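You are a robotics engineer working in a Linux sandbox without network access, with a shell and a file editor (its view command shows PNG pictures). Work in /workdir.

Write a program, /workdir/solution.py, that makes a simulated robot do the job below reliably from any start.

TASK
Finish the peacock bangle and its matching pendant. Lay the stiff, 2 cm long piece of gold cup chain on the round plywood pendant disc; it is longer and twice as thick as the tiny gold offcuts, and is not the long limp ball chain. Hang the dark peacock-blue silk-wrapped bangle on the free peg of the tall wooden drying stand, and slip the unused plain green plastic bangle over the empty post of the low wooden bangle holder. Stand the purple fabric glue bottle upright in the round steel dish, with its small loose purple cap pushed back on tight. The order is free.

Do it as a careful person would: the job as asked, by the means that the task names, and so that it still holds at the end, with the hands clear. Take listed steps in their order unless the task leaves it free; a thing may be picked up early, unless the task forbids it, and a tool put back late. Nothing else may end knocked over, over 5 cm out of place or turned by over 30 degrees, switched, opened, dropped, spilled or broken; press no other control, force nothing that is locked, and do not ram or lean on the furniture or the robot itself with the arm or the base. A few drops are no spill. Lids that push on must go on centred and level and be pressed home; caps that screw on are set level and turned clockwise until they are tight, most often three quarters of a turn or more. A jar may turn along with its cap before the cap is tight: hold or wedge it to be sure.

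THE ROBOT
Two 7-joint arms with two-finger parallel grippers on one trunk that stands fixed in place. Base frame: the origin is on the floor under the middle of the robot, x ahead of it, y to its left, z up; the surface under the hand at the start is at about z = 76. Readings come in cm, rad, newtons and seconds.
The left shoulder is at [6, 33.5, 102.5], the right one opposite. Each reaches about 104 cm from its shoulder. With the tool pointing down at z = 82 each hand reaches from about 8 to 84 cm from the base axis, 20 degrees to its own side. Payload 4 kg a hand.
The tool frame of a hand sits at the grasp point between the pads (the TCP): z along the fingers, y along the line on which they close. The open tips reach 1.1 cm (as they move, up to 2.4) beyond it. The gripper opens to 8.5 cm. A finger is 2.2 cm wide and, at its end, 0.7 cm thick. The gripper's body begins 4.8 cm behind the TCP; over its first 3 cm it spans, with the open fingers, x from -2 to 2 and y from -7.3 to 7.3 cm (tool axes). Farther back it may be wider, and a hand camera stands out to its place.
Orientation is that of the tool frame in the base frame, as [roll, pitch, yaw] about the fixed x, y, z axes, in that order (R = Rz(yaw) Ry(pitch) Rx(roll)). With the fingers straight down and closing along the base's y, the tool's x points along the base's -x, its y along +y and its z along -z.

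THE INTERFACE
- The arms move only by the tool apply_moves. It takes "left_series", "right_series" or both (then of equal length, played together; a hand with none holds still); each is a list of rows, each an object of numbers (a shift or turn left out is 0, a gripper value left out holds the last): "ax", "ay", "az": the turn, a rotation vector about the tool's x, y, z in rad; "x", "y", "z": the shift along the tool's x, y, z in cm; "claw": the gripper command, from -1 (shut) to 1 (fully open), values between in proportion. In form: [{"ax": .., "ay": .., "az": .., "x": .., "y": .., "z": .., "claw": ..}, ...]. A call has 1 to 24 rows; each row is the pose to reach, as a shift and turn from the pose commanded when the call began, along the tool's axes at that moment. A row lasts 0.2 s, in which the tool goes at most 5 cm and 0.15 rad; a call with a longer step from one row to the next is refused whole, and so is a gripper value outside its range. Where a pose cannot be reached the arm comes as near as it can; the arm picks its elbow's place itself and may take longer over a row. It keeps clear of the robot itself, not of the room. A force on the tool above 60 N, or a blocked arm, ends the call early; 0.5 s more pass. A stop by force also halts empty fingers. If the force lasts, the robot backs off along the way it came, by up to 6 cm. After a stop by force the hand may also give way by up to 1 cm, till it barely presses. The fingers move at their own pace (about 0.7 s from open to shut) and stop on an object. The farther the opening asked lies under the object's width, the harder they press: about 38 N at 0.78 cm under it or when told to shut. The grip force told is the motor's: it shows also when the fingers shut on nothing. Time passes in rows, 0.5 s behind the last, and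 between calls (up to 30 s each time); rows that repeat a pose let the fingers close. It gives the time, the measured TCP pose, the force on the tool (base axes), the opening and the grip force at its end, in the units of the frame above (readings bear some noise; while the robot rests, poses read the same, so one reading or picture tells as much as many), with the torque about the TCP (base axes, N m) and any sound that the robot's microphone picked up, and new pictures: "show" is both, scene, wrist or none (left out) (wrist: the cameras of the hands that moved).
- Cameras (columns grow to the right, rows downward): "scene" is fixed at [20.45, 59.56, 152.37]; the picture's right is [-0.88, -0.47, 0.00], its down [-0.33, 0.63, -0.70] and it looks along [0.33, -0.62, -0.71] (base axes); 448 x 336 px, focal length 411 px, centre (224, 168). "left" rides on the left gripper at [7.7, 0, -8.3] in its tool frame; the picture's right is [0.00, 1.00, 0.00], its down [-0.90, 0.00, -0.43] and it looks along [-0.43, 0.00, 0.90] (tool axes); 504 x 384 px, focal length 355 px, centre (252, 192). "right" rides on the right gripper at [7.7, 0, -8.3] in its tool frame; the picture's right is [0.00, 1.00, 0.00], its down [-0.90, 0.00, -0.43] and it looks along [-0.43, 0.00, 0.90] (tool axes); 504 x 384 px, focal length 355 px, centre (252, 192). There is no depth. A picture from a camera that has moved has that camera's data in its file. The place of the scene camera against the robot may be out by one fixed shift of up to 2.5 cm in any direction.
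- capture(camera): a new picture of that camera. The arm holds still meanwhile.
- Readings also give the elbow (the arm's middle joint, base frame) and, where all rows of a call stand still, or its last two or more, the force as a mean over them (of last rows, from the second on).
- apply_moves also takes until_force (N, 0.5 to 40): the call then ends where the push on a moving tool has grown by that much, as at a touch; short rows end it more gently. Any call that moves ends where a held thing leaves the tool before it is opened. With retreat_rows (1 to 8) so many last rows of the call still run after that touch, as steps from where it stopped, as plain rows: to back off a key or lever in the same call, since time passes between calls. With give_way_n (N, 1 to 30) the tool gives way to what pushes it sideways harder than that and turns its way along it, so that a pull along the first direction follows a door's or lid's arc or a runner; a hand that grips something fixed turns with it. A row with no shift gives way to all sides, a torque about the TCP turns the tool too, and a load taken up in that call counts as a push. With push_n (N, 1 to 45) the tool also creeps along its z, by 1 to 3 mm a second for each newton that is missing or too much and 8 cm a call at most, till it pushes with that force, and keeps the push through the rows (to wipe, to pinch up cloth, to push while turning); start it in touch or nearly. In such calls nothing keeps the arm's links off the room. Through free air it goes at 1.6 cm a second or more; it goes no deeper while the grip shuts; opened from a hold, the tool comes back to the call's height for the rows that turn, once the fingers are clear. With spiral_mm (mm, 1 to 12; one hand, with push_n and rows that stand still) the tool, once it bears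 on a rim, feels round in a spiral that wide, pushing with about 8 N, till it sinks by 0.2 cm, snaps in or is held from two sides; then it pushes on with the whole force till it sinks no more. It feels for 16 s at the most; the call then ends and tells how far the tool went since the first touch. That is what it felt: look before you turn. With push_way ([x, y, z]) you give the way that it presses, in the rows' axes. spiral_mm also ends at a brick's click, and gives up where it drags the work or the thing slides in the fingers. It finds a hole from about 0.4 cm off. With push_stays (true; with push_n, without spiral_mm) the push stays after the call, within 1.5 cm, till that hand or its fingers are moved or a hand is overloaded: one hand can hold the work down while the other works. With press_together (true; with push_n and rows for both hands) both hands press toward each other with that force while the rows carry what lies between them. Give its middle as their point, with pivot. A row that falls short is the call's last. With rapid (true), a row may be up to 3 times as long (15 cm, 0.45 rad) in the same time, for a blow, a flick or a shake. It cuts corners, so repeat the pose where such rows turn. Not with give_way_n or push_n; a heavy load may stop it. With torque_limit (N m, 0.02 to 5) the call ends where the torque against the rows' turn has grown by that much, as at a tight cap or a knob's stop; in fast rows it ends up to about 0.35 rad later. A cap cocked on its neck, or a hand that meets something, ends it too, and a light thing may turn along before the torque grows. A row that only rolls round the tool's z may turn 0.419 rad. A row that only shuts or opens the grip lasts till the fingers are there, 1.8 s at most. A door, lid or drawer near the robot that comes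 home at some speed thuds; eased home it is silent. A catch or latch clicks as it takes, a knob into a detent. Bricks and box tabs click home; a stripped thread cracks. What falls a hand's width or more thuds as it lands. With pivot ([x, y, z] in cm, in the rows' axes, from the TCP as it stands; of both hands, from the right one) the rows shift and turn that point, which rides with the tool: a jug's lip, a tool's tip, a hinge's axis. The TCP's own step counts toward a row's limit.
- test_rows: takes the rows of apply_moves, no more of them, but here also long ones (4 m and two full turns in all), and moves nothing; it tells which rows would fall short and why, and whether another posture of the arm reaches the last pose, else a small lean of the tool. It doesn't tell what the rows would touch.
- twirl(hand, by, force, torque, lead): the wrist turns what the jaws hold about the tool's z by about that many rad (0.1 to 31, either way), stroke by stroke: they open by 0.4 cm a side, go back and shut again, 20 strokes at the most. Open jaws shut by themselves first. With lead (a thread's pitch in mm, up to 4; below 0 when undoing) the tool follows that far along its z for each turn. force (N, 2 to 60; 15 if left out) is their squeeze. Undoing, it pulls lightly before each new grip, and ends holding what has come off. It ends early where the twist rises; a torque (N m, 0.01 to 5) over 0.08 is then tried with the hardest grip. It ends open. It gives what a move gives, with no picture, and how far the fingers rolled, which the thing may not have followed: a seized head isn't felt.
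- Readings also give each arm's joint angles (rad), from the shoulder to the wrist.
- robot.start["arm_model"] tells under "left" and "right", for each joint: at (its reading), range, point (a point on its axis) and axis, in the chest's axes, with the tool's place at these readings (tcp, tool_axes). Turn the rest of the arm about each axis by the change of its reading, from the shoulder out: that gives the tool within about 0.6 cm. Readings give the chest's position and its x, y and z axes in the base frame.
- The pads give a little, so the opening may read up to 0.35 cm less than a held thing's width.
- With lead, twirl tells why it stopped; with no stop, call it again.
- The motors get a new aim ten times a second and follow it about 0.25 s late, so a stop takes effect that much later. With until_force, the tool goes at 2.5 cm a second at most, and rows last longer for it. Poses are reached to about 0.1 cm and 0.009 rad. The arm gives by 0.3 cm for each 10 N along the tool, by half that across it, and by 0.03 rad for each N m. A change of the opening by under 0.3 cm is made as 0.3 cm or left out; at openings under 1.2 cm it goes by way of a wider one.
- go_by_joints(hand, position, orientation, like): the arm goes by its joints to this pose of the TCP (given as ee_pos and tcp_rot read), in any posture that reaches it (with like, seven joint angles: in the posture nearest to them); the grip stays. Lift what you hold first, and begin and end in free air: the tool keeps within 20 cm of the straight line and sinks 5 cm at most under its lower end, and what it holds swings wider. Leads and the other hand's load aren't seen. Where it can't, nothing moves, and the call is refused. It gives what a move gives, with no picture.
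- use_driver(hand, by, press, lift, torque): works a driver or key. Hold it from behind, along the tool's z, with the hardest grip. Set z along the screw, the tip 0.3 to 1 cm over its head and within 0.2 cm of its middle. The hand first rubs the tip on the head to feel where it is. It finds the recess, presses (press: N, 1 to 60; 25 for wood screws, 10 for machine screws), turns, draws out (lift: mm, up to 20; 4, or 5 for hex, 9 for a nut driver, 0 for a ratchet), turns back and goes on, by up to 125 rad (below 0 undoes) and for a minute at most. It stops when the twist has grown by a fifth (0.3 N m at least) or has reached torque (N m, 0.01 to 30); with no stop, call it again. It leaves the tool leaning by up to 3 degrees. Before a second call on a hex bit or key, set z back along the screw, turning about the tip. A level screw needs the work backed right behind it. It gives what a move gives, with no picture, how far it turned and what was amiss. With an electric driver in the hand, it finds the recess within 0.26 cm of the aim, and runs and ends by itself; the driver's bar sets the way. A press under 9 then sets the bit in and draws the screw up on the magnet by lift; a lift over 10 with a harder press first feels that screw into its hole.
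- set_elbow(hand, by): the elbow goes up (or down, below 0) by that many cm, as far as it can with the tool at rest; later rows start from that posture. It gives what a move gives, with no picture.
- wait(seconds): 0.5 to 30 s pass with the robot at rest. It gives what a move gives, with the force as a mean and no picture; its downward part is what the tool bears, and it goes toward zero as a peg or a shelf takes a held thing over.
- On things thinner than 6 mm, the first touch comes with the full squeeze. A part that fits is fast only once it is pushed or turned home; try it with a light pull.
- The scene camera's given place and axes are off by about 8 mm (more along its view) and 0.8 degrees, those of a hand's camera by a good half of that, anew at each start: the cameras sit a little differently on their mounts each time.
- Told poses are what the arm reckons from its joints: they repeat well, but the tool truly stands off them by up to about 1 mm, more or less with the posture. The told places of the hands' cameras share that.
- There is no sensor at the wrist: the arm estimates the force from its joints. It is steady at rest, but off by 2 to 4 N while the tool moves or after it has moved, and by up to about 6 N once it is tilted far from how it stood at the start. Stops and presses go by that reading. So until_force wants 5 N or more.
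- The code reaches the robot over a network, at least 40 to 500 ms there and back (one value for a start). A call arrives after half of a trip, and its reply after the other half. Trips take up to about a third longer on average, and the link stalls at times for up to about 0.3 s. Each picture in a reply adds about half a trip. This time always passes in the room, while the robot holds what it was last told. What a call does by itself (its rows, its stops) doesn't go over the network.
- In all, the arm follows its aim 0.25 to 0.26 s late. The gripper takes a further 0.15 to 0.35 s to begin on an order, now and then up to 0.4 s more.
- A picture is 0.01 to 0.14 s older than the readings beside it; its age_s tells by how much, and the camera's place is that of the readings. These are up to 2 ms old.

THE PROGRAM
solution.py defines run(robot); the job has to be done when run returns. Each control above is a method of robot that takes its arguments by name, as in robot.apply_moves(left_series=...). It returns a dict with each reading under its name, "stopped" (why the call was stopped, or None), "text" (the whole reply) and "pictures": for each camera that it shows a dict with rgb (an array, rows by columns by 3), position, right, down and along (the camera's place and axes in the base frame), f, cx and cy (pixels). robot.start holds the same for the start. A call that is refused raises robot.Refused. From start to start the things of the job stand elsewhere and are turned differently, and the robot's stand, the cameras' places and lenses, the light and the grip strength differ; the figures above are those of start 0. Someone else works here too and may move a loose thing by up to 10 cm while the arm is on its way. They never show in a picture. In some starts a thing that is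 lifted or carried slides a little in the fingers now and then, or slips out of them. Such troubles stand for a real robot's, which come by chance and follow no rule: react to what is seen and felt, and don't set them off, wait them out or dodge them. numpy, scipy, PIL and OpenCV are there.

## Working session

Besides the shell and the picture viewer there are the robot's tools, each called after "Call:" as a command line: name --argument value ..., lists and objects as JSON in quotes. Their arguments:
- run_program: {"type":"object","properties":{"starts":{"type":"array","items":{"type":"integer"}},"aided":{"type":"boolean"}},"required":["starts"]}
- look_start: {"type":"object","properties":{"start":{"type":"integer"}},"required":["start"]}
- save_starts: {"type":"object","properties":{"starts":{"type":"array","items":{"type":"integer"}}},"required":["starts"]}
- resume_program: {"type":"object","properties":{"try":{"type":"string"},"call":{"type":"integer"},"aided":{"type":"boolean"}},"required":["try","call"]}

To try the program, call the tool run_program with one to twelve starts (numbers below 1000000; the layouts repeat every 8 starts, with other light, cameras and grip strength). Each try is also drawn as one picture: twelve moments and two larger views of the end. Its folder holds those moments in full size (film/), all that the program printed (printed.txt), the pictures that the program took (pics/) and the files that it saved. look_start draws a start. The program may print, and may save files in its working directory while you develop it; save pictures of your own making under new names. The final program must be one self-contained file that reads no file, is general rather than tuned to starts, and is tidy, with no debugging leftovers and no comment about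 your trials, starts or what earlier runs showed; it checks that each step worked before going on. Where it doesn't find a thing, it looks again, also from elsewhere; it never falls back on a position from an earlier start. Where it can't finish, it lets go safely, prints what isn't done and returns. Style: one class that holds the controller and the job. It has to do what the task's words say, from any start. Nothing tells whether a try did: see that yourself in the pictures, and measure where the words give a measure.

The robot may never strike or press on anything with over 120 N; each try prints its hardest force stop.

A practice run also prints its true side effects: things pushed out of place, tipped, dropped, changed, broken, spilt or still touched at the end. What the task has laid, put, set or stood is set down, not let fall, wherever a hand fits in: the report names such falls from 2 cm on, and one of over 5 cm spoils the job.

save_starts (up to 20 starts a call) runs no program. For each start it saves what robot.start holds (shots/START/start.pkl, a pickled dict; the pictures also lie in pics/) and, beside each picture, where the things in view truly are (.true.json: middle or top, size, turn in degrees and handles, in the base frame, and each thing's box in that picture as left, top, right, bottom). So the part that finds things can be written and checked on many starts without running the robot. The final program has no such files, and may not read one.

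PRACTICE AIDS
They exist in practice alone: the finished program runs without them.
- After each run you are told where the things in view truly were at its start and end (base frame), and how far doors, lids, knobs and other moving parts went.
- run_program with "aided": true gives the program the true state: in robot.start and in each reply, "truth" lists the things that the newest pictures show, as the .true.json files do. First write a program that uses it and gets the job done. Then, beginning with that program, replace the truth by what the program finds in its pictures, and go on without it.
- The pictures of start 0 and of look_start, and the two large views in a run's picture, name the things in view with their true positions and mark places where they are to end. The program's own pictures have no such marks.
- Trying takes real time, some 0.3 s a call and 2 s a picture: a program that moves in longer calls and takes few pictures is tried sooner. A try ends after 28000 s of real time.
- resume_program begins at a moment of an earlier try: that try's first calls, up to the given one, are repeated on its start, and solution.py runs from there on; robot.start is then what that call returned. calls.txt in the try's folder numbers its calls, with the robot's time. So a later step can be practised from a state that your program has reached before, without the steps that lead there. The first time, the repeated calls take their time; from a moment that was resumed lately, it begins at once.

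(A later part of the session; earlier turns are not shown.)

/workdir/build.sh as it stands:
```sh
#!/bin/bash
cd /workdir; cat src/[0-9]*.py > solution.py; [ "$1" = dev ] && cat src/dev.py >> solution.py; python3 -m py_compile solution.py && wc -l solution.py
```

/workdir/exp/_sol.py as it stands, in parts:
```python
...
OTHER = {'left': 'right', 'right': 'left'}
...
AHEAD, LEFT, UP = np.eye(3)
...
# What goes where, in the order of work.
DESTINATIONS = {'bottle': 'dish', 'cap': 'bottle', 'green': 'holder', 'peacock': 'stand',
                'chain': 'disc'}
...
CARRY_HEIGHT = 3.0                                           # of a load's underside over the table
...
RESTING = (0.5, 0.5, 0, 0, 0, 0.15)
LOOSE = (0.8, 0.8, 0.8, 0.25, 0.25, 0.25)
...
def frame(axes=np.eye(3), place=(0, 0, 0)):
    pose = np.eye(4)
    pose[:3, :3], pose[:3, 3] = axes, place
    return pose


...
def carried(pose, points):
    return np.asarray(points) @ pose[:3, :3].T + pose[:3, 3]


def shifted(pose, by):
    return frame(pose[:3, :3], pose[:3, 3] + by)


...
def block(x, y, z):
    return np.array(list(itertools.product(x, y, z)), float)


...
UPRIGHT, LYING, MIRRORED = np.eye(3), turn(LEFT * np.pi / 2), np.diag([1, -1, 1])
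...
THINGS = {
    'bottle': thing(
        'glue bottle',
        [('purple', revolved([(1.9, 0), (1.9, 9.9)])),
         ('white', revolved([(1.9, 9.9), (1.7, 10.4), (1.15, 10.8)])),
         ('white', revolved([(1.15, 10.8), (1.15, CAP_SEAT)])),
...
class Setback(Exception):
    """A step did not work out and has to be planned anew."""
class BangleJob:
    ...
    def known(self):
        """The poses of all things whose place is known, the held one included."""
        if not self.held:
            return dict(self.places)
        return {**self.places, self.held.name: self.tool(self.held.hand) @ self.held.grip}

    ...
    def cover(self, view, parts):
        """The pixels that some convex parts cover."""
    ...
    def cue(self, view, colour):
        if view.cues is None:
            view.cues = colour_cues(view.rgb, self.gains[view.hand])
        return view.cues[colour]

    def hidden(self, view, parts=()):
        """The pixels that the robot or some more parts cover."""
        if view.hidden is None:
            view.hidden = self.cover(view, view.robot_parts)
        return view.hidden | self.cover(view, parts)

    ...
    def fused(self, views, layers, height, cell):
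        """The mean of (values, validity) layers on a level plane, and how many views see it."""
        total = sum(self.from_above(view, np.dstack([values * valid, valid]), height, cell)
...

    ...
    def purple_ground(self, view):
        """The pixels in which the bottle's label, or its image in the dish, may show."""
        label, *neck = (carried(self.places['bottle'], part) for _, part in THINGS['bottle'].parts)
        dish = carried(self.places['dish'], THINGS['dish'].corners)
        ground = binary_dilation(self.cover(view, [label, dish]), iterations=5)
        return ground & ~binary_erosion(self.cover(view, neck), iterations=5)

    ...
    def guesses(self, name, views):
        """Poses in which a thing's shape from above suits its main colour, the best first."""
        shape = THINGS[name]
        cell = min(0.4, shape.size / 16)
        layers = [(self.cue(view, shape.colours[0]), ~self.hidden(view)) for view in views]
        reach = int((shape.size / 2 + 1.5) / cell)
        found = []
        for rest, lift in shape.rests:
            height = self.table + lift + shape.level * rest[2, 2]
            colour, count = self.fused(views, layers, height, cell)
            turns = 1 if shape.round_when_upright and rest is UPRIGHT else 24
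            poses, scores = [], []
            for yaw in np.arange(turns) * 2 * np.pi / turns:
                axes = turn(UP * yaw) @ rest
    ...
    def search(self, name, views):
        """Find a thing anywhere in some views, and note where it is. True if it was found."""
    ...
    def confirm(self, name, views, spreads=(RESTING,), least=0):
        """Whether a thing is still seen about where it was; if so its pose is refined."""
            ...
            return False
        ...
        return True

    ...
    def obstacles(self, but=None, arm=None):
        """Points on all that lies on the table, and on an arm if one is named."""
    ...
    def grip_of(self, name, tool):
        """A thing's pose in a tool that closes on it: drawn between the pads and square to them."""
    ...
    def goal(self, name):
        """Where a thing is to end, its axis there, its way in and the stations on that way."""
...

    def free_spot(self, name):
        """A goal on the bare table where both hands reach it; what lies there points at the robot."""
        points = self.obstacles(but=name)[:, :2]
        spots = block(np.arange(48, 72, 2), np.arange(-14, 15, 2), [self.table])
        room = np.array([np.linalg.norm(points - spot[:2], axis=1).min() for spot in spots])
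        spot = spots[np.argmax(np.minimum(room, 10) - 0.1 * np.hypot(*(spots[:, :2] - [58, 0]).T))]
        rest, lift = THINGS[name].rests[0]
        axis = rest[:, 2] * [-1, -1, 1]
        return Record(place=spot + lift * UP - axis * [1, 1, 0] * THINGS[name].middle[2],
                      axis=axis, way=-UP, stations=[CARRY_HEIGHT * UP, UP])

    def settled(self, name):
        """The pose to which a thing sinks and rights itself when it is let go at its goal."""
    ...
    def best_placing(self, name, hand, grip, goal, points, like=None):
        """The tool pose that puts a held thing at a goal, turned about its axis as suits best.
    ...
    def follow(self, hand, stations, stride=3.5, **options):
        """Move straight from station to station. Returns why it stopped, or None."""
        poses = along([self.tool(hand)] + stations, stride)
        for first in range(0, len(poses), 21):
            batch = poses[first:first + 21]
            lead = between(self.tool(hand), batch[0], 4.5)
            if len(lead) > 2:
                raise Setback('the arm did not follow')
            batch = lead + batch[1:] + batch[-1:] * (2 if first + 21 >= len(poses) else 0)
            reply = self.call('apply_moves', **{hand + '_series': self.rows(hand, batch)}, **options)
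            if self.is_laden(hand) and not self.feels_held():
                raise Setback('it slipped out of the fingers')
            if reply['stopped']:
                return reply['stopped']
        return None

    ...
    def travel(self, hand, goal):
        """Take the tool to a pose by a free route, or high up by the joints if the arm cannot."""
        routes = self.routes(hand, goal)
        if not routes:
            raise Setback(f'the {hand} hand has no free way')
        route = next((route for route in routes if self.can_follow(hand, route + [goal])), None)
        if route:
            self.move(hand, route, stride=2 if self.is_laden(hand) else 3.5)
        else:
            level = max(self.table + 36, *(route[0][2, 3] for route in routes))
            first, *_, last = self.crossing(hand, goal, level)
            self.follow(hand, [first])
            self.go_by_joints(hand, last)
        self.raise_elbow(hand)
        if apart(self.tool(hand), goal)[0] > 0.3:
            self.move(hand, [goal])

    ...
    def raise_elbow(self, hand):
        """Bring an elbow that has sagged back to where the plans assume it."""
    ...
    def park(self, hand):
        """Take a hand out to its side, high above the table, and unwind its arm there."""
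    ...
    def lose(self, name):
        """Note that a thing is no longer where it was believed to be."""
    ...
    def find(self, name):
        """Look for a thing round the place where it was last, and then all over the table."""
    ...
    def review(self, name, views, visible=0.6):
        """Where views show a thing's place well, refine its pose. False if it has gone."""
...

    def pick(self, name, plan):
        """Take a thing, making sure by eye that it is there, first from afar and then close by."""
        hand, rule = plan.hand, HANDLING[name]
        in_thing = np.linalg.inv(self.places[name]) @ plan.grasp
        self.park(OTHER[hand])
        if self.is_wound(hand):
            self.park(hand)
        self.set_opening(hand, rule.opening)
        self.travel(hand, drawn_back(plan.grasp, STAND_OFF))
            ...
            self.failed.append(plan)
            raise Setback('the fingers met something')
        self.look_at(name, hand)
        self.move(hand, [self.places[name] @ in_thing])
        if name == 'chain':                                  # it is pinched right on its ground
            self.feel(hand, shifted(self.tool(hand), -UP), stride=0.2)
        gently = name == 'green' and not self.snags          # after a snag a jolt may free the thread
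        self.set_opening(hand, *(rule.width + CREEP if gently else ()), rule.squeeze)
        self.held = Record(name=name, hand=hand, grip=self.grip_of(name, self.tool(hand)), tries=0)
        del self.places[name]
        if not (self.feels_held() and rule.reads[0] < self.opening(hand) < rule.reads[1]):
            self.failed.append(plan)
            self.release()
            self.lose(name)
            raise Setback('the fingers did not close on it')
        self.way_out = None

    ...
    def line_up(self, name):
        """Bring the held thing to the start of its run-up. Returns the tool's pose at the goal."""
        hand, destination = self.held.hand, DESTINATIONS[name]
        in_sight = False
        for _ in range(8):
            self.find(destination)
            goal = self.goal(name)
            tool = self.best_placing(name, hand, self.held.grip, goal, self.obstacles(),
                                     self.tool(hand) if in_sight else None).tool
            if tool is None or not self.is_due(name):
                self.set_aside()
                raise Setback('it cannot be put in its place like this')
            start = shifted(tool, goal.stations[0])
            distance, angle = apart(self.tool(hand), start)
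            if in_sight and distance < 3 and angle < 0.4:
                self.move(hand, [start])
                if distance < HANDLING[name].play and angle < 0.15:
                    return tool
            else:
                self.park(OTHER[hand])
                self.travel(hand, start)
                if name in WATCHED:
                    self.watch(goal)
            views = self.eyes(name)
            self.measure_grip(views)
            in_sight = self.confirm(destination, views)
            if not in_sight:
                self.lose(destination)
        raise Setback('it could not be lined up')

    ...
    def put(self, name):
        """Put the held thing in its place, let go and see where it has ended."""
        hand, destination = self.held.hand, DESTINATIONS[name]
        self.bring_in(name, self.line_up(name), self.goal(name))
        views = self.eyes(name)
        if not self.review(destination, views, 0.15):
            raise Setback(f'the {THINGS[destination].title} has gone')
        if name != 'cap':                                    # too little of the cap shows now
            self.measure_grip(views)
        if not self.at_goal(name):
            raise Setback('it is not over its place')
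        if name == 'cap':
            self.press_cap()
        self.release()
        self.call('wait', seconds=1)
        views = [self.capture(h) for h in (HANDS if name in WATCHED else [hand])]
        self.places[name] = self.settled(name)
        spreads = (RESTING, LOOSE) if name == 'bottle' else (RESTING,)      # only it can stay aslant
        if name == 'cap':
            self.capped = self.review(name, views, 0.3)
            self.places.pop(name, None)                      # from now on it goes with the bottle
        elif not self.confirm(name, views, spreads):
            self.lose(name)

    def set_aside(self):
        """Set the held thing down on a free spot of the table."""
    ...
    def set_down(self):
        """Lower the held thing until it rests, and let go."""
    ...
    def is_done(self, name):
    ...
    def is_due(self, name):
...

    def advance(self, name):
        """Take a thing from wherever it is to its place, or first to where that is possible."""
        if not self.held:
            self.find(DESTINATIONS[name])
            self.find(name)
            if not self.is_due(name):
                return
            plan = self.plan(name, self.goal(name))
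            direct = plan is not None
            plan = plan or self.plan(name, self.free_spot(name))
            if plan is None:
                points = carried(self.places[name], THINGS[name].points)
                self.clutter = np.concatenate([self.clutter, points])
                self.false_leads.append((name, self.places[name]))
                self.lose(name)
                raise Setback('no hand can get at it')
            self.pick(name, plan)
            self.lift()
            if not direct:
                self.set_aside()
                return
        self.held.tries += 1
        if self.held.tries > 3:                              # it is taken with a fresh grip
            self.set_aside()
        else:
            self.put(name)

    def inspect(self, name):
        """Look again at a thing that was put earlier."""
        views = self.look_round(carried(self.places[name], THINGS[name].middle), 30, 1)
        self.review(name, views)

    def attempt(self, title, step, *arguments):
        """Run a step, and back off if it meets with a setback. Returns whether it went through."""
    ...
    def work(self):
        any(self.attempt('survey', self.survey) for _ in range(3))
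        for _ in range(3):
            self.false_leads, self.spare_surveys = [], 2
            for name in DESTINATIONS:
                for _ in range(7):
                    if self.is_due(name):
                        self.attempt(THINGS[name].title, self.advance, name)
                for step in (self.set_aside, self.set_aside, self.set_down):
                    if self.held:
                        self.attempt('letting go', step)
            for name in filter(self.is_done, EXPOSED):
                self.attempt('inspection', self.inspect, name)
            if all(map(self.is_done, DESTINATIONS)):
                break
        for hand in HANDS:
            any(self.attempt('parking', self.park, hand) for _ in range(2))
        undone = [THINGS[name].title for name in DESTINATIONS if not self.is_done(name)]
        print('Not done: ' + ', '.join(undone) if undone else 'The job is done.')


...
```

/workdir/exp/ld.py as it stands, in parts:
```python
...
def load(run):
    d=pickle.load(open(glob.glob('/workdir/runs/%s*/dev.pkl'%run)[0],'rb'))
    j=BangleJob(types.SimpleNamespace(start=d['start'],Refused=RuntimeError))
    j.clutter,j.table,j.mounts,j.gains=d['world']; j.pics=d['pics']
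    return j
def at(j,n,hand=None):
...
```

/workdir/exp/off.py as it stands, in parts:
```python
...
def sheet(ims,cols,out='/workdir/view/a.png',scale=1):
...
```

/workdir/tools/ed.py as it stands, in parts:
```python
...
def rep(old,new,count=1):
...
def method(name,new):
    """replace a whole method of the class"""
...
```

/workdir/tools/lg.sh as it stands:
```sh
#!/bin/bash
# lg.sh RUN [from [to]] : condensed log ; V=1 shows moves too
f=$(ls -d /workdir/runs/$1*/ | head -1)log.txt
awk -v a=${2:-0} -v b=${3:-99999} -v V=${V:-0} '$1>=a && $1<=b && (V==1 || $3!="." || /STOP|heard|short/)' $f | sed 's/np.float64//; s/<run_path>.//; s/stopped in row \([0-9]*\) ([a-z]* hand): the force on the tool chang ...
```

View /workdir/view/a.png

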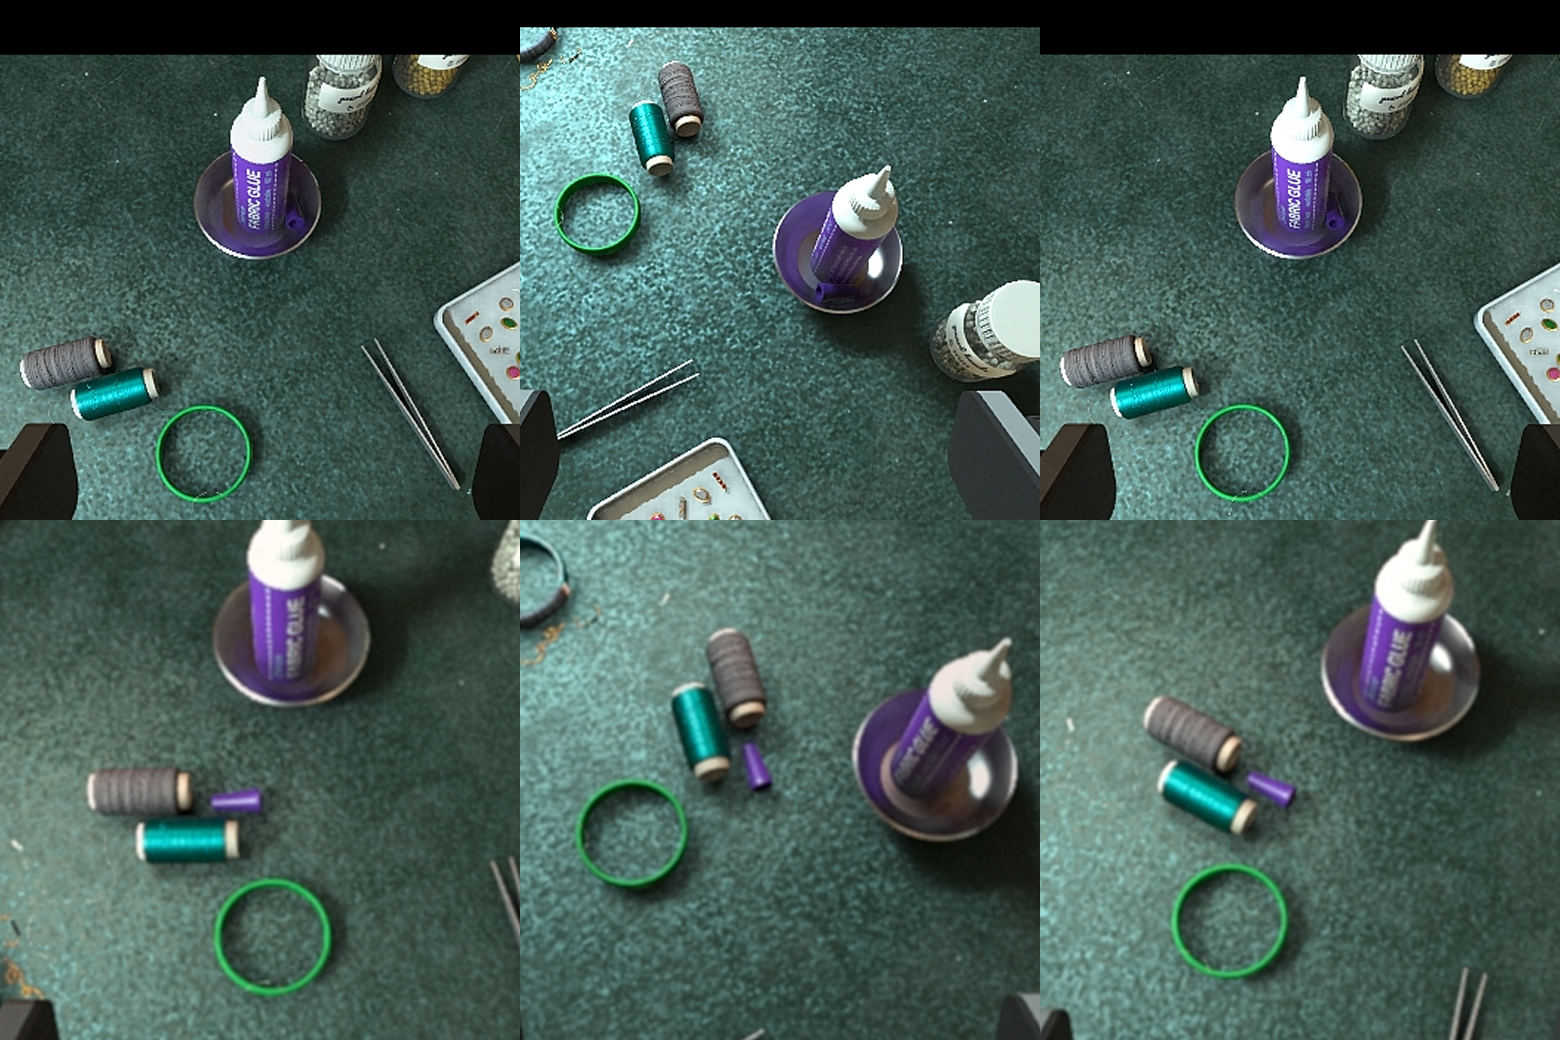

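```bash
cd /workdir; V=1 W=210 tools/lg.sh 042_start52 192 275 | grep -v "FIT.*v0.00" | awk '!/TEST/ || c++<3' | cut -c1-230; grep -h "FIT bottle turned" runs/03[06]_*/log.txt runs/042*/log.txt | grep -o "[0-9]*deg" | sort -n | uniq -c | tr '\n' ' '
```

```text
193 408 . l 19 [65.47 16.84 112.] hd-30 t35 w8.52 g0.0 F [0 -2 1] q [0.6 0.4 0.7 1.4 -0.6 0.9 0.7] e142 
194 411 . l 10 [65.21 16.87 85.5] hd-30 t35 w8.52 g0.0 F [0 -1 2] q [0.2 0.7 0.1 1.8 -1.4 0.3 1.6] e136 
195 411 FIT peacock [70.01 14.18 76.63] ax [0. 0. 1.] d [0.05 0.05 0.] 0deg m0.81 v1.00 c0.07
196 413 . l 4 [67.37 15.7 82.27] hd-30 t35 w8.52 g0.0 F [-1 -1 2] q [0.2 0.7 0.1 1.8 -1.5 0.2 1.7] e133 
197 416 . l 13 {'until_force': 10} [69.92 14.25 78.17] hd-30 t35 w8.52 g0.0 F [-1 0 2] q [0.2 0.9 0. 1.7 -1.6 0.2 1.8] e130 
198 416 FIT peacock [70. 14.17 76.63] ax [0. 0. 1.] d [-0.01 -0. 0.] 0deg m0.70 v0.71 c0.04
199 417 . l 3 [69.82 14.3 78.16] hd-30 t35 w8.52 g0.1 F [-1 -1 1] q [0.2 0.9 0. 1.7 -1.5 0.2 1.8] e130 
200 419 . l 1 [69.81 14.3 78.4] hd-30 t35 w5.13 g10.6 F [-1 0 6] q [0.2 0.9 0. 1.7 -1.5 0.2 1.8] e130 
200 419 == lift 
201 420 . l 5 [69.83 14.29 81.18] hd-30 t35 w5.01 g10.9 F [1 0 1] q [0.3 0.8 0.1 1.7 -1.4 0.3 1.6] e132 
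201 420 == put peacock
203 444 . l 21 [51.48 -2.47 82.84] hd-33 t59 w5.01 g11.4 F [0 -2 1] q [1.5 1.3 1.2 2.3 -2.8 1.1 2.6] e115 
204 446 . l 21 [44.67 -5.02 82.94] hd-33 t65 w5.01 g11.1 F [1 0 1] q [1.8 1.5 1.2 2.4 -3. 1.2 2.6] e107 left hand out of reach, approached as far as the arm can: row 6 (row 6: the arm would meet the robot's bod
204 446 SETBACK peacock bangle the arm did not follow
205 448 == put peacock
206 448 TEST left left hand would fall short: row 2, 3, 4, 5, 6, 7, 8, 9, 10, 11, 12, 13 (row 2: the arm would meet the robot's body; short by 2.6 cm and 0.07 rad; another posture of the arm reaches the last po
207 448 TEST left left hand would fall short: row 2, 3, 4, 5, 6, 7, 8, 9, 10, 11, 12, 13 (row 2: the arm would meet the robot's body; short by 3.1 cm and 0.07 rad; another posture of the arm reaches the last po
208 448 TEST left left hand would fall short: row 2, 3, 4, 5, 6, 7, 8, 9, 10, 11, 12, 13 (row 2: the arm would meet the robot's body; short by 4.1 cm and 0.07 rad; another posture of the arm reaches the last po
228 461 . l 11 [44.63 -5.06 88.6] hd-34 t65 w5.01 g11.0 F [-1 -3 2] q [1.8 1.2 1.2 2.5 -2.9 1.1 2.7] e117 left hand out of reach, approached as far as the arm can: row 2 (row 2: the arm would meet the robot's b
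229 461 REFUSED go_by_joints it found no way there; nothing moved
229 461 SETBACK peacock bangle it found no way there; nothing moved
230 463 == put peacock
253 479 . l 9 [44.63 -5.06 88.81] hd-34 t65 w5.01 g11.3 F [-1 -2 2] q [1.8 1.2 1.3 2.5 -2.9 1.1 2.7] e117 left hand out of reach, approached as far as the arm can: row 1 (row 1: the arm would meet the robot's b
254 479 REFUSED go_by_joints it found no way there; nothing moved
254 479 SETBACK peacock bangle it found no way there; nothing moved
255 481 == set_aside 
257 489 . l 18 [55.81 0.11 81.68] hd-30 t35 w5.01 g10.2 F [1 -2 1] q [1.2 0.9 0.9 2. -1.9 0.5 1.6] e129 
258 491 set_elbow l 0 [55.84 0.12 81.65] hd-30 t35 w5.01 g11.0 F [1 -1 1] q [0.8 0.7 0.3 2. -2.3 0.2 2.1] e134 
259 494 . l 15 {'until_force': 5} [55.84 0.09 78.81] hd-30 t35 w5.01 g11.4 F [0 -2 2] q [0.9 0.8 0.4 2. -2.4 0.3 2.2] e132 STOP r12 touch
259 494 == release 
260 496 . l 1 [55.84 0.09 78.81] hd-30 t35 w8.52 g0.1 F [0 -2 1] q [0.9 0.8 0.4 2. -2.4 0.3 2.2] e132 
261 498 . l 7 [51.34 2.67 86.18] hd-30 t35 w8.52 g0.0 F [0 -1 1] q [0.8 0.5 0.3 2.1 -2.2 0.1 2.1] e139 
261 498 == look_round 
262 498 . l 1 [51.34 2.68 86.19] hd-30 t35 w8.52 g0.2 F [0 -1 1] q [0.8 0.5 0.3 2.1 -2.2 0.1 2.1] e138 
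264 504 . l 20 [52.51 13.05 104.45] hd-75 t40 w8.52 g0.0 F [1 -1 2] q [-0.3 1.6 -2.7 1.7 -1.6 -2. 3.1] e100 
265 505 set_elbow l 0 [52.49 13.02 104.45] hd-75 t40 w8.52 g0.0 F [1 -1 2] q [-0.3 1.6 -2.7 1.7 -1.6 -2. 3.1] e100 left hand out of reach, approached as far as the arm can: row 1
268 510 . l 21 [44.16 -1.4 104.51] hd6 t35 w8.52 g0.0 F [0 0 0] q [0.2 0.8 -1.5 1.7 -1.8 -1.7 1.3] e132 
269 512 . l 5 [42.95 -3.51 104.49] hd15 t40 w8.52 g0.1 F [0 1 2] q [0.5 0.8 -1.3 1.6 -1.8 -1.8 1.1] e133 
270 515 set_elbow l 0 [42.94 -3.52 104.49] hd15 t40 w8.52 g0.1 F [0 1 1] q [0.9 0.4 -0.4 1.6 -2.2 -1.3 1.3] e141 
273 519 . l 15 [52.29 2.12 107.61] hd-30 t20 w8.52 g0.1 F [0 0 0] q [0.1 0.5 -0.8 1.4 -2.7 -1.1 2.7] e141 
274 519 FIT stand [45.88 -25.18 84.78] ax [1. 0.01 0.] d [0.07 -0.1 0.] 0deg m0.98 v0.27 c0.00
274 519 FIT holder [46.77 30.83 80.58] ax [1. -0.01 0.] d [-0.18 0.09 0.] 0deg m0.89 v0.19 c0.01
274 519 FIT dish [81.21 -12.63 78.08] ax [0. 0. 1.] d [-0.11 0.26 0.] 0deg m0.85 v0.41 c0.07
274 519 FIT disc [42.17 8.79 76.18] ax [0. 0. 1.] d [-0.02 -0.06 0.] 0deg m0.99 v0.89 c0.00
274 519 FIT chain [66.34 5.62 76.21] ax [0.61 0.79 0.] d [0.07 0.02 0.] 0deg m0.72 v1.00 c0.03
274 519 FIT peacock [56.06 -0.11 76.63] ax [0. 0. 1.] d [0. 0. 0.] 0deg m0.85 v0.99 c0.01
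274 519 PLAN peacock ('left', (0.6))
274 519 == pick peacock
     30 0deg      11 1deg       5 2deg       1 5deg       2 7deg 
```

```bash
cd /workdir; V=1 W=210 tools/lg.sh 042_start52 275 312 | grep -v "FIT.*v0.00" | cut -c1-150; grep -h "robot's body" runs/0[34]*/log.txt | wc -l; grep -l "robot's body" runs/0[234]*/log.txt; for s in 41 42 45 48 49 50 51; do awk '/== put peacock/{p=1} /== release/{if(p){print prev; p=0}} /^ *[0-9]+ +[0-9]+ +\. /{prev=$0}' runs/042_start$s/log.txt | sed 's/  */ /g' | cut -c1-150; done
```

```text
276 529 . l 21 [50.14 57.16 112.08] hd27 t20 w8.52 g0.1 F [0 0 0] q [-1.3 0.5 -1.4 1.4 -2.5 -1.3 2.7] e139 
277 530 . l 3 [50. 59.95 112.07] hd30 t20 w8.52 g0.0 F [0 -1 1] q [-1.4 0.5 -1.4 1.4 -2.5 -1.3 2.7] e139 
278 532 set_elbow l 0 [50.01 59.96 112.05] hd30 t20 w8.52 g0.2 F [0 0 0] q [-1. 0.3 -0.6 1.4 -2.9 -1.2 3.] e143 
279 543 go_by_joints l 0 [49.95 60.03 112.08] hd30 t20 w8.52 g0.0 F [2 0 1] q [-0.5 0.2 0. 1.4 -0. 1.1 0.] e143 
280 544 . l 1 [49.96 60.02 112.08] hd30 t20 w8.52 g0.0 F [2 0 1] q [-0.5 0.2 0. 1.4 -0. 1.1 0.] e143 
282 549 . l 23 [51.58 2.51 112.23] hd-30 t35 w8.52 g0.0 F [-1 -2 1] q [0.2 0.2 -0.5 1.6 0.2 0.8 -0.3] e144 
283 552 . l 10 [51.42 2.53 85.58] hd-30 t35 w8.52 g0.2 F [0 -1 2] q [0.8 0.6 0.3 2.1 0.7 -0.1 -0.8] e138 
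284 552 FIT peacock [56.04 -0.01 76.63] ax [0. 0. 1.] d [-0.02 0.1 0.] 0deg m0.90 v0.98 c0.00
285 554 . l 4 [53.39 1.58 82.26] hd-30 t35 w8.52 g0.1 F [0 -2 2] q [0.8 0.7 0.3 2. 0.7 -0.2 -0.8] e136 
286 557 . l 13 {'until_force': 10} [55.89 0.04 78.14] hd-30 t35 w8.52 g0.0 F [0 -2 2] q [0.8 0.8 0.3 2. 0.6 -0.2 -0.8] e132 
287 557 FIT peacock [56.04 0.01 76.63] ax [0. 0. 1.] d [-0. 0.02 0.] 0deg m0.86 v0.69 c0.01
288 558 . l 3 [55.87 0.14 78.15] hd-30 t35 w8.52 g0.0 F [0 -2 2] q [0.8 0.8 0.3 2. 0.6 -0.3 -0.8] e132 
289 559 . l 1 [55.87 0.12 78.37] hd-30 t35 w5.13 g12.1 F [-1 -1 6] q [0.8 0.8 0.3 2. 0.6 -0.3 -0.8] e132 
289 559 == lift 
290 561 . l 5 [55.88 0.1 81.2] hd-30 t35 w5.01 g10.7 F [0 -1 1] q [0.8 0.7 0.2 2. 0.7 -0.2 -0.8] e134 
290 561 == put peacock
292 589 . l 21 [35.37 -22.62 84.95] hd-34 t81 w5.01 g10.5 F [-1 -2 2] q [1.7 1.1 0.3 2. -0.9 -1.2 1.2] e121 
293 591 . l 7 [35.46 -30.39 85.41] hd-35 t90 w5.01 g10.9 F [-1 -2 1] q [1.7 1.3 0.3 1.7 -1. -1.2 1.6] e115 
294 593 . l 4 [35.68 -30.37 91.84] hd-35 t90 w5.01 g10.6 F [-2 -3 2] q [1.6 1.1 0.3 1.8 -1. -1.2 1.7] e121 
295 594 . r 1 [50.01 -60. 112.06] hd-30 t20 w8.37 g0.1 F [0 0 0] q [-0.6 0.2 -0. 1.4 -0. 1.1 0.] e143 
297 599 . r 21 [32.48 -48.1 112.01] hd57 t45f w8.37 g0.0 F [3 0 0] q [-1. 0.2 0.2 1.7 -0.7 1.7 -0.7] e144 
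298 600 . r 4 [30.86 -46.86 112.13] hd60 t50f w8.37 g0.0 F [2 -1 0] q [-1. 0.2 0.3 1.8 -0.7 1.8 -0.8] e144 
299 602 . r 5 [30.7 -46.84 102.48] hd60 t50f w8.37 g0.0 F [2 0 0] q [-1. 0.3 0.3 2. -0.7 1.6 -0.6] e142 
301 602 FIT peacock slid [37.45 -30.77 91.83] ax [-1. -0. 0.] d [0.14 -0.02 0.13] 0deg m0.64 v0.51 c0.32
301 602 FIT peacock turned [37.48 -30.75 91.84] ax [-1. 0.01 0.] d [0.11 -0.02 0.15] 1deg m0.64 v0.51 c0.32
301 602 FIT stand [45.89 -25.07 84.78] ax [1. -0.01 0.] d [0.09 0.01 0.] 0deg m0.63 v0.44 c0.16
302 604 . l 3 [35.55 -30.15 91.79] hd-35 t90 w5.01 g10.9 F [-2 -3 2] q [1.6 1.1 0.3 1.8 -1. -1.2 1.6] e121 
302 604 == bring_in peacock
303 608 . l 17 {'until_force': 8} [42.62 -30.11 91.84] hd-35 t90 w5.01 g10.3 F [0 -3 2] q [1.5 1.1 0.3 1.8 -0.8 -1.2 1.6] e121 
304 610 . l 8 {'until_force': 5} [42.55 -30.13 90.64] hd-35 t90 w5.01 g10.8 F [1 -2 2] q [1.5 1.1 0.3 1.7 -0.8 -1.2 1.6] e120 
306 610 FIT stand [45.92 -24.93 84.78] ax [1. 0.01 0.] d [0.03 0.14 0.] 0deg m0.77 v0.75 c0.19
306 610 FIT peacock slid [44.32 -30.54 90.65] ax [-1. 0.01 -0.] d [-0. 0.01 0.01] 0deg m0.59 v0.41 c0.27
306 610 FIT peacock turned [44.25 -30.54 90.67] ax [-1. -0.03 -0.] d [0.04 -0.01 -0.05] 2deg m0.59 v0.42 c0.26
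306 610 == release 
307 612 . l 1 [42.55 -30.13 90.66] hd-35 t90 w8.52 g0.2 F [1 -2 2] q [1.5 1.1 0.3 1.7 -0.8 -1.2 1.6] e120 
308 614 . l 7 [35.26 -24.95 90.68] hd-36 t90 w8.52 g0.0 F [-1 -1 2] q [1.7 1.1 0.3 2. -0.9 -1.3 1.5] e121 
311 616 FIT peacock [44.35 -30.55 89.83] ax [-1. -0.02 0.] d [0.02 -0.01 0.] 1deg m0.53 v0.67 c0.42
311 616 PLAN chain ('left', (0.4))
311 616 == pick chain
48
runs/030_start36/log.txt
runs/042_start52/log.txt
249 482 . l 9 {'until_force': 5} [ 46.87 -25.22 90.53] hd-36 t91 w5.17 g7.9 F [ 3 -2 -1] q [ 1.1 1.1 -0.1 1.9 2.6 1.5 -1.4] e121 
251 522 . l 9 {'until_force': 5} [ 52.63 -30.34 90.62] hd-35 t90 w5.16 g9.1 F [ 1 -1 0] q [ 1. 1.2 -0.3 1.6 -0.5 -1.3 2. ] e119 
220 462 . l 8 {'until_force': 5} [ 52.73 -25.27 90.7 ] hd-35 t90 w5.04 g9.9 F [ 1 1 -2] q [ 1. 1.1 -0.1 1.8 -0.5 -1.4 1.8] e121 
285 657 . l 9 {'until_force': 5} [ 47.91 -35.09 90.59] hd-36 t90 w5.04 g9.5 F [-7 2 -2] q [ 1.3 1.2 0.1 1.5 -0.7 -1.2 1.8] e119 
459 852 . l 8 {'until_force': 5} [ 47.85 -25.04 90.56] hd-36 t90 w5.14 g9.0 F [ 0 -1 -1] q [ 1.2 1.1 -0. 1.9 2.6 1.4 -1.5] e121 
243 531 . l 8 {'until_force': 5} [ 52.63 -30.18 90.71] hd-37 t91 w5.07 g9.7 F [-3 1 5] q [ 1. 1.2 -0.2 1.6 -0.4 -1.3 1.8] e119 
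214 428 . l 8 {'until_force': 5} [ 47.6 -30.27 90.58] hd-37 t91 w5.12 g9.5 F [-1 3 0] q [ 1.1 1.2 -0.1 1.7 -0.5 -1.4 1.8] e120 
```

```bash
cd /workdir; rm -rf /tmp/src_ctx8; cp -r src /tmp/src_ctx8; cat > /tmp/e2.py <<'E'
import sys; sys.path.insert(0,'tools')
from ed import *
rep("""DESTINATIONS = {'bottle': 'dish', 'cap': 'bottle', 'green'""","""DESTINATIONS = {'cap': 'bottle', 'bottle': 'dish', 'green'""")
rep("""        layers = [(self.cue(view, shape.colours[0]), ~self.hidden(view)) for view in views]
""","""        alike = [carried(pose, corners) for other, pose in self.known().items()
                 for colour, corners in THINGS[other].parts if colour == shape.colours[0]]
        layers = [(self.cue(view, shape.colours[0]), ~self.hidden(view, alike)) for view in views]
""")
rep("""        dish = carried(self.places['dish'], THINGS['dish'].corners)
        ground = binary_dilation(self.cover(view, [label, dish]), iterations=5)
""","""        dish = [carried(self.places['dish'], THINGS['dish'].corners)] if self.is_done('bottle') else []
        ground = binary_dilation(self.cover(view, [label] + dish), iterations=5)
""")
method('free_spot','''    def free_spot(self, name, upright=False):
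        """A goal on the bare table that both hands reach; what lies there points at the robot."""
        points = self.obstacles(but=name)[:, :2]
        spots = block(np.arange(48, 72, 2), np.arange(-14, 15, 2), [self.table])
        room = np.array([np.linalg.norm(points - spot[:2], axis=1).min() for spot in spots])
        spot = spots[np.argmax(np.minimum(room, 10) - 0.1 * np.hypot(*(spots[:, :2] - [58, 0]).T))]
        rest, lift = (UPRIGHT, 0) if upright else THINGS[name].rests[0]
        axis = rest[:, 2] * [-1, -1, 1]
        return Record(place=spot + lift * UP - axis * [1, 1, 0] * THINGS[name].middle[2],
                      axis=axis, way=-UP, stations=[CARRY_HEIGHT * UP, UP])
''')
rep("""            batch = poses[first:first + 21]
""","""            batch = poses[first:first + 21]
            if first and not options:
                self.raise_elbow(hand)
""")
rep("""        routes = self.routes(hand, goal)
        if not routes:""","""        self.raise_elbow(hand)
        routes = self.routes(hand, goal)
        if not routes:""")
rep("""        self.held = Record(name=name, hand=hand, grip=self.grip_of(name, self.tool(hand)), tries=0)
""","""        self.held = Record(name=name, hand=hand, grip=self.grip_of(name, self.tool(hand)),
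                           spot=spot, tries=0)
""")
rep("def pick(self, name, plan):","def pick(self, name, plan, spot):")
rep("if tool is None or not self.is_due(name):","if tool is None or not self.stands(destination):")
rep("""        self.places[name] = self.settled(name)
        spreads = (RESTING, LOOSE) if name == 'bottle' else (RESTING,)      # only it can stay aslant
        if name == 'cap':
            self.capped = self.review(name, views, 0.3)
            self.places.pop(name, None)                      # from now on it goes with the bottle
        elif not self.confirm(name, views, spreads):
            self.lose(name)
""","""        self.places[name] = self.settled(name)
        spreads = (RESTING, LOOSE) if name == 'bottle' else (RESTING,)    # only it can stay aslant
        if name == 'cap':
            self.check_cap(views)
        elif not self.confirm(name, views, spreads):
            self.lose(name)

    def check_cap(self, views):
        """Make sure that the cap sits on the nozzle; from then on it goes with the bottle."""
        self.places.setdefault('cap', frame(UPRIGHT, self.goal('cap').place))
        self.capped = self.review('cap', views, 0.3)
        self.places.pop('cap', None)
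""")
method('set_aside','''    def set_aside(self, spot=None):
        """Set the held thing down on a free spot of the table."""
        name, hand = self.held.name, self.held.hand
        spot = spot or self.free_spot(name)
        tool = self.best_placing(name, hand, self.held.grip, spot, self.obstacles()).tool
        if tool is None:
            raise Setback('there is no place to set it down')
        self.park(OTHER[hand])
        self.travel(hand, shifted(tool, spot.stations[0]))
        self.set_down()
''')
method('is_due','''    def stands(self, name):
        return self.places[name][2, 2] > 0.99

    def bottle_hinders(self):
        """Whether the bottle has to be stood on the bare table before it can be capped.

        Out there a cap that slips from the fingers is easily picked up again.
        """
        way = self.free_spot('bottle', upright=True).place - self.places['bottle'][:3, 3]
        return not self.stands('bottle') or (
            np.linalg.norm(way) > 4 and self.plan('cap', self.goal('cap')) is None)

    def take(self, name, wanted=None):
        """Lift a thing for its place or a wanted spot, or else to lay it where that is possible."""
        for spot in (wanted, self.free_spot(name)):
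            plan = self.plan(name, spot or self.goal(name))
            if plan:
                self.pick(name, plan, spot)
                self.lift()
                return
        points = carried(self.places[name], THINGS[name].points)
        self.clutter = np.concatenate([self.clutter, points])
        self.false_leads.append((name, self.places[name]))
        self.lose(name)
        raise Setback(f'no hand can get at the {THINGS[name].title}')
''')
method('advance','''    def advance(self, name):
        """Make the next move on the way of a thing from wherever it is to its place."""
        if not self.held:
            self.find(name)
            self.find(DESTINATIONS[name])
            if self.is_done(name) or name not in self.places:
                return
            if name == 'cap' and self.bottle_hinders():
                self.take('bottle', self.free_spot('bottle', upright=True))
            else:
                self.take(name)
        self.held.tries += 1
        if self.held.tries > 3:                              # it is taken with a fresh grip
            self.set_aside()
        elif self.held.spot:
            self.set_aside(self.held.spot)
        else:
            self.put(name)
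''')
rep("""        self.review(name, views)

    def attempt""","""        if self.review(name, views) and name == 'bottle' and self.capped:
            self.check_cap(views)

    def attempt""")
rep("""                for _ in range(7):
                    if self.is_due(name):""","""                for _ in range(9):
                    if not self.is_done(name):""")
E
python3 /tmp/e2.py; ./build.sh dev; grep -n "is_due" src/*.py; cat tools/xv.sh src/resume.py; ls exp | tr '\n' ' '
```

```text
1673 solution.py
src/6_job.py:198:            if tool is None or not self.is_due(name):
src/6_job.py:313:    def is_due(self, name):
src/6_job.py:321:            if not self.is_due(name):
src/6_job.py:365:                    if self.is_due(name):
#!/bin/bash
cd /workdir; ./build.sh dev >/dev/null; echo "VARIANT = $2" >> solution.py; cat src/resume.py exp/$1.py >> solution.py


def revive(robot, run, n):
    """A Dev job with the knowledge that a logged try had at (or just before) its call n."""
    np.set_printoptions(precision=2, suppress=True, linewidth=200)
    import glob
    d = pickle.load(open(glob.glob('/workdir/runs/%s*/dev.pkl' % run)[0], 'rb'))
    now = dict(robot.start)

    class R:
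        start = d['start']
        def __getattr__(s, k): return getattr(robot, k)
    j = Dev(R()); j.clutter, j.table, j.mounts, j.gains = d['world']
    p = [p for p in d['pics'] if p['n'] <= n][-1]
    j.state.update(p['state']); j.state.update(now); j.places = dict(p['places']); j.held = p['held']; j.calibrated = True; j.table_edge = d.get('edge', 35); j.n = n
    return j


def finish(j):
    pickle.dump(dict(pics=j.pics, start=j.robot.start, world=(j.clutter, j.table, j.mounts, j.gains), edge=j.table_edge), open('dev.pkl', 'wb'))
_sol.py af.py af2.py b1.py base.py c1.py c2.py c26.py c3.py calib1.py calib2.py chain1.py col.py cs.py cue1.py d1.py d2.py d3.py g1.py g2.py g3.py k1.py ld.py m1.py o2.py off.py over.py p1.py p2.py pk.py pk2.py r1.py s8.pkl sv.pkl t1.py t2.py t3.py w1.py w14.pkl w15.pkl w2.py w3.pkl w3.py w4.pkl w4.py w5.pkl w5.py w6.py w8.pkl wisp.py x1.py x1.txt x10.py x11.py x12.py x13.py x2.py x3.py x4.py x4.txt x5.py x6.py x7.py x8.py x9.py z1.py z2.py   File "/tmp/e2.py", line 47
    ""","""        self.places[name] = self.settled(name)
        ^^^^^^^^^^^^^^^^^^^^^^^^^^^^^^^^^^^^^^^^^^^^^^^^^
SyntaxError: invalid syntax. Perhaps you forgot a comma?
```

```bash
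cd /workdir; python3 - <<'E'
s=open('/tmp/e2.py').read()
a=s.index('""","""        self.places[name] = self.settled(name)')
b=s.index('""")\nmethod(\'set_aside\'')
s=s[:a]+'""",'+"'''"+s[a+7:b]+"''')"+s[b+4:]
s=s.replace("""            self.find(name)
            self.find(DESTINATIONS[name])
            if self.is_done(name) or name not in self.places:""","""            self.find(DESTINATIONS[name])
            self.find(name)
            if self.is_done(name) or DESTINATIONS[name] not in self.places:""")
open('/tmp/e2.py','w').write(s)
E
python3 /tmp/e2.py; ./build.sh dev; grep -n "is_due" src/*.py; cd exp; cat > d4.py <<'E'
from ld import *
import re,sys
for run in sys.argv[1:]:
    j=load(run); vs=[at(j,p['n'],p['hand']) for p in j.pics[:18]]; at(j,j.pics[18]['n']); old=dict(j.places); j.places={}; j.held=None; cl=j.clutter
    t=time.time()
    for n in THINGS: j.search(n,vs)
    o=run+' dev '+' '.join('%.1f'%np.linalg.norm(carried(old[n],THINGS[n].middle)-carried(j.places[n],THINGS[n].middle)) if n in j.places else n+'?' for n in THINGS)
    j.clutter=cl
    d=lambda T:'hd%.0f t%.0f%s'%(np.degrees(np.arctan2(T[1,2],T[0,2])),np.degrees(np.arccos(-T[2,2])),'f'*int(T[2,0]<-0.02))
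    spot=j.free_spot('bottle',True); o+=' spot %s'%spot.place[:2]
    for name,g,after in (('bottle',spot,frame(UPRIGHT,spot.place)),('cap',None,None),('bottle',None,None)):
        g=g or j.goal(name); p=j.plan(name,g)
        if p:
            pl=j.best_placing(name,p.hand,j.grip_of(name,p.grasp),g,j.obstacles(but=name))
            o+=' | %s %s %.1f %s > %s'%(name,p.hand[0],p.cost,d(p.grasp),d(pl.tool))
        else: o+=' | %s NONE'%name
        if after is not None: j.places[name]=after
        else: j.places.pop(name)
    print(o,flush=True)
E
python3 d4.py 036_start40 036_start41 036_start42 036_start43 > /tmp/o1 & python3 d4.py 036_start44 036_start45 036_start46 036_start47 >/tmp/o2; wait; cat /tmp/o1 /tmp/o2
```

```text
1700 solution.py
036_start40 dev 0.0 0.0 0.0 0.0 0.0 0.0 0.0 0.0 0.0 spot [62.  0.] | bottle l 1.0 hd4 t33f > hd-30 t57 | cap l 0.4 hd-60 t55 > hd-30 t55 | bottle r 0.1 hd30 t57 > hd15 t57
036_start41 dev 0.0 0.0 0.0 0.0 0.0 0.0 0.0 0.0 0.0 spot [60.  0.] | bottle r 1.0 hd4 t33 > hd-30 t57f | cap r 0.4 hd45 t47 > hd30 t47 | bottle l 0.2 hd-30 t57 > hd-30 t57
036_start42 dev 0.0 0.0 0.0 0.0 0.0 0.0 0.0 0.0 0.0 spot [60. 12.] | bottle l 1.0 hd4 t33 > hd60 t57f | cap r 0.3 hd15 t55 > hd45 t55 | bottle r 0.1 hd45 t57 > hd15 t57
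036_start43 dev 0.0 0.0 0.0 0.0 0.0 0.0 0.0 0.0 0.0 spot [62.  2.] | bottle r 1.0 hd4 t33 > hd-15 t57f | cap l 0.5 hd0 t55 > hd-30 t55 | bottle r 0.1 hd30 t57 > hd15 t57
036_start44 dev 0.0 0.0 0.0 0.0 0.0 0.0 0.0 0.0 0.0 spot [56. -4.] | bottle r 1.0 hd4 t33 > hd-45 t57f | cap l 0.6 hd-75 t55 > hd-30 t55 | bottle l 0.3 hd-15 t57 > hd-30 t57
036_start45 dev 0.0 0.0 0.0 0.0 0.0 0.0 0.0 0.0 0.0 spot [48.  0.] | bottle r 0.9 hd4 t33 > hd-45 t57f | cap l 0.7 hd-45 t47 > hd-30 t47 | bottle r 0.5 hd0 t57 > hd15 t57
036_start46 dev 0.0 0.0 0.0 0.0 0.0 0.0 0.0 0.0 0.0 spot [66. -8.] | bottle r 1.0 hd3 t33 > hd-30 t57f | cap l 0.2 hd-45 t55 > hd-30 t55 | bottle r 0.2 hd15 t57 > hd-0 t57
036_start47 dev 0.0 0.0 0.0 0.0 0.0 0.0 0.0 0.0 0.0 spot [58.  2.] | bottle r 1.0 hd4 t33 > hd-30 t57f | cap r 0.6 hd0 t55 > hd30 t55 | bottle r 0.3 hd15 t57 > hd15 t57
```

```bash
cd /workdir; python3 - <<'E'
import sys; sys.path.insert(0,'tools')
from ed import *
rep("""        spot = spots[np.argmax(np.minimum(room, 10) - 0.1 * np.hypot(*(spots[:, :2] - [58, 0]).T))]
""","""        room = np.minimum(room, 0.6 * (spots[:, 0] - self.table_edge))
        spot = spots[np.argmax(np.minimum(room, 10) - 0.1 * np.hypot(*(spots[:, :2] - [58, 0]).T))]
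""")
E
./build.sh dev; cd exp; sed -i "s/j.pics=d\['pics'\]/j.pics=d['pics']; j.table_edge=d.get('edge',35)/" ld.py; cat > d5.py <<'E'
from ld import *
ims=[]
for k in range(40,48):
    j=load('036_start%d'%k); vs=[at(j,p['n'],p['hand']) for p in j.pics[:18]]; at(j,j.pics[18]['n'])
    s=j.free_spot('bottle',True).place; c=0.2
    lay=[[(v.rgb[...,ch],~j.hidden(v)) for v in vs[2:]] for ch in (2,1,0)]
    im=np.dstack([j.fused(vs[2:],l,j.table,c)[0] for l in lay]).clip(0,170)*1.5
    im=np.ascontiguousarray(im.astype(np.uint8)); px=lambda p:(int((p[0]-20)/c),int((p[1]+62)/c))
    cv2.circle(im,px(s),10,(0,0,255),2); cv2.circle(im,px(s),50,(0,0,255),1); cv2.line(im,px((j.table_edge,-60)),px((j.table_edge,60)),(255,255,0))
    ims.append(im[150:490,50:410]); print(k,s,j.table_edge)
sheet(ims,4)
E
python3 d5.py
```

```text
1701 solution.py
40 [62.    0.   75.99] 35.5
41 [60.    0.   76.01] 35.5
42 [60.   12.   76.01] 40.5
43 [62.    2.   75.94] 35.5
44 [56.   -4.   76.05] 31.0
45 [66.    0.   76.02] 40.5
46 [66.   -8.   76.03] 40.5
47 [58.    2.   75.96] 30.5
```

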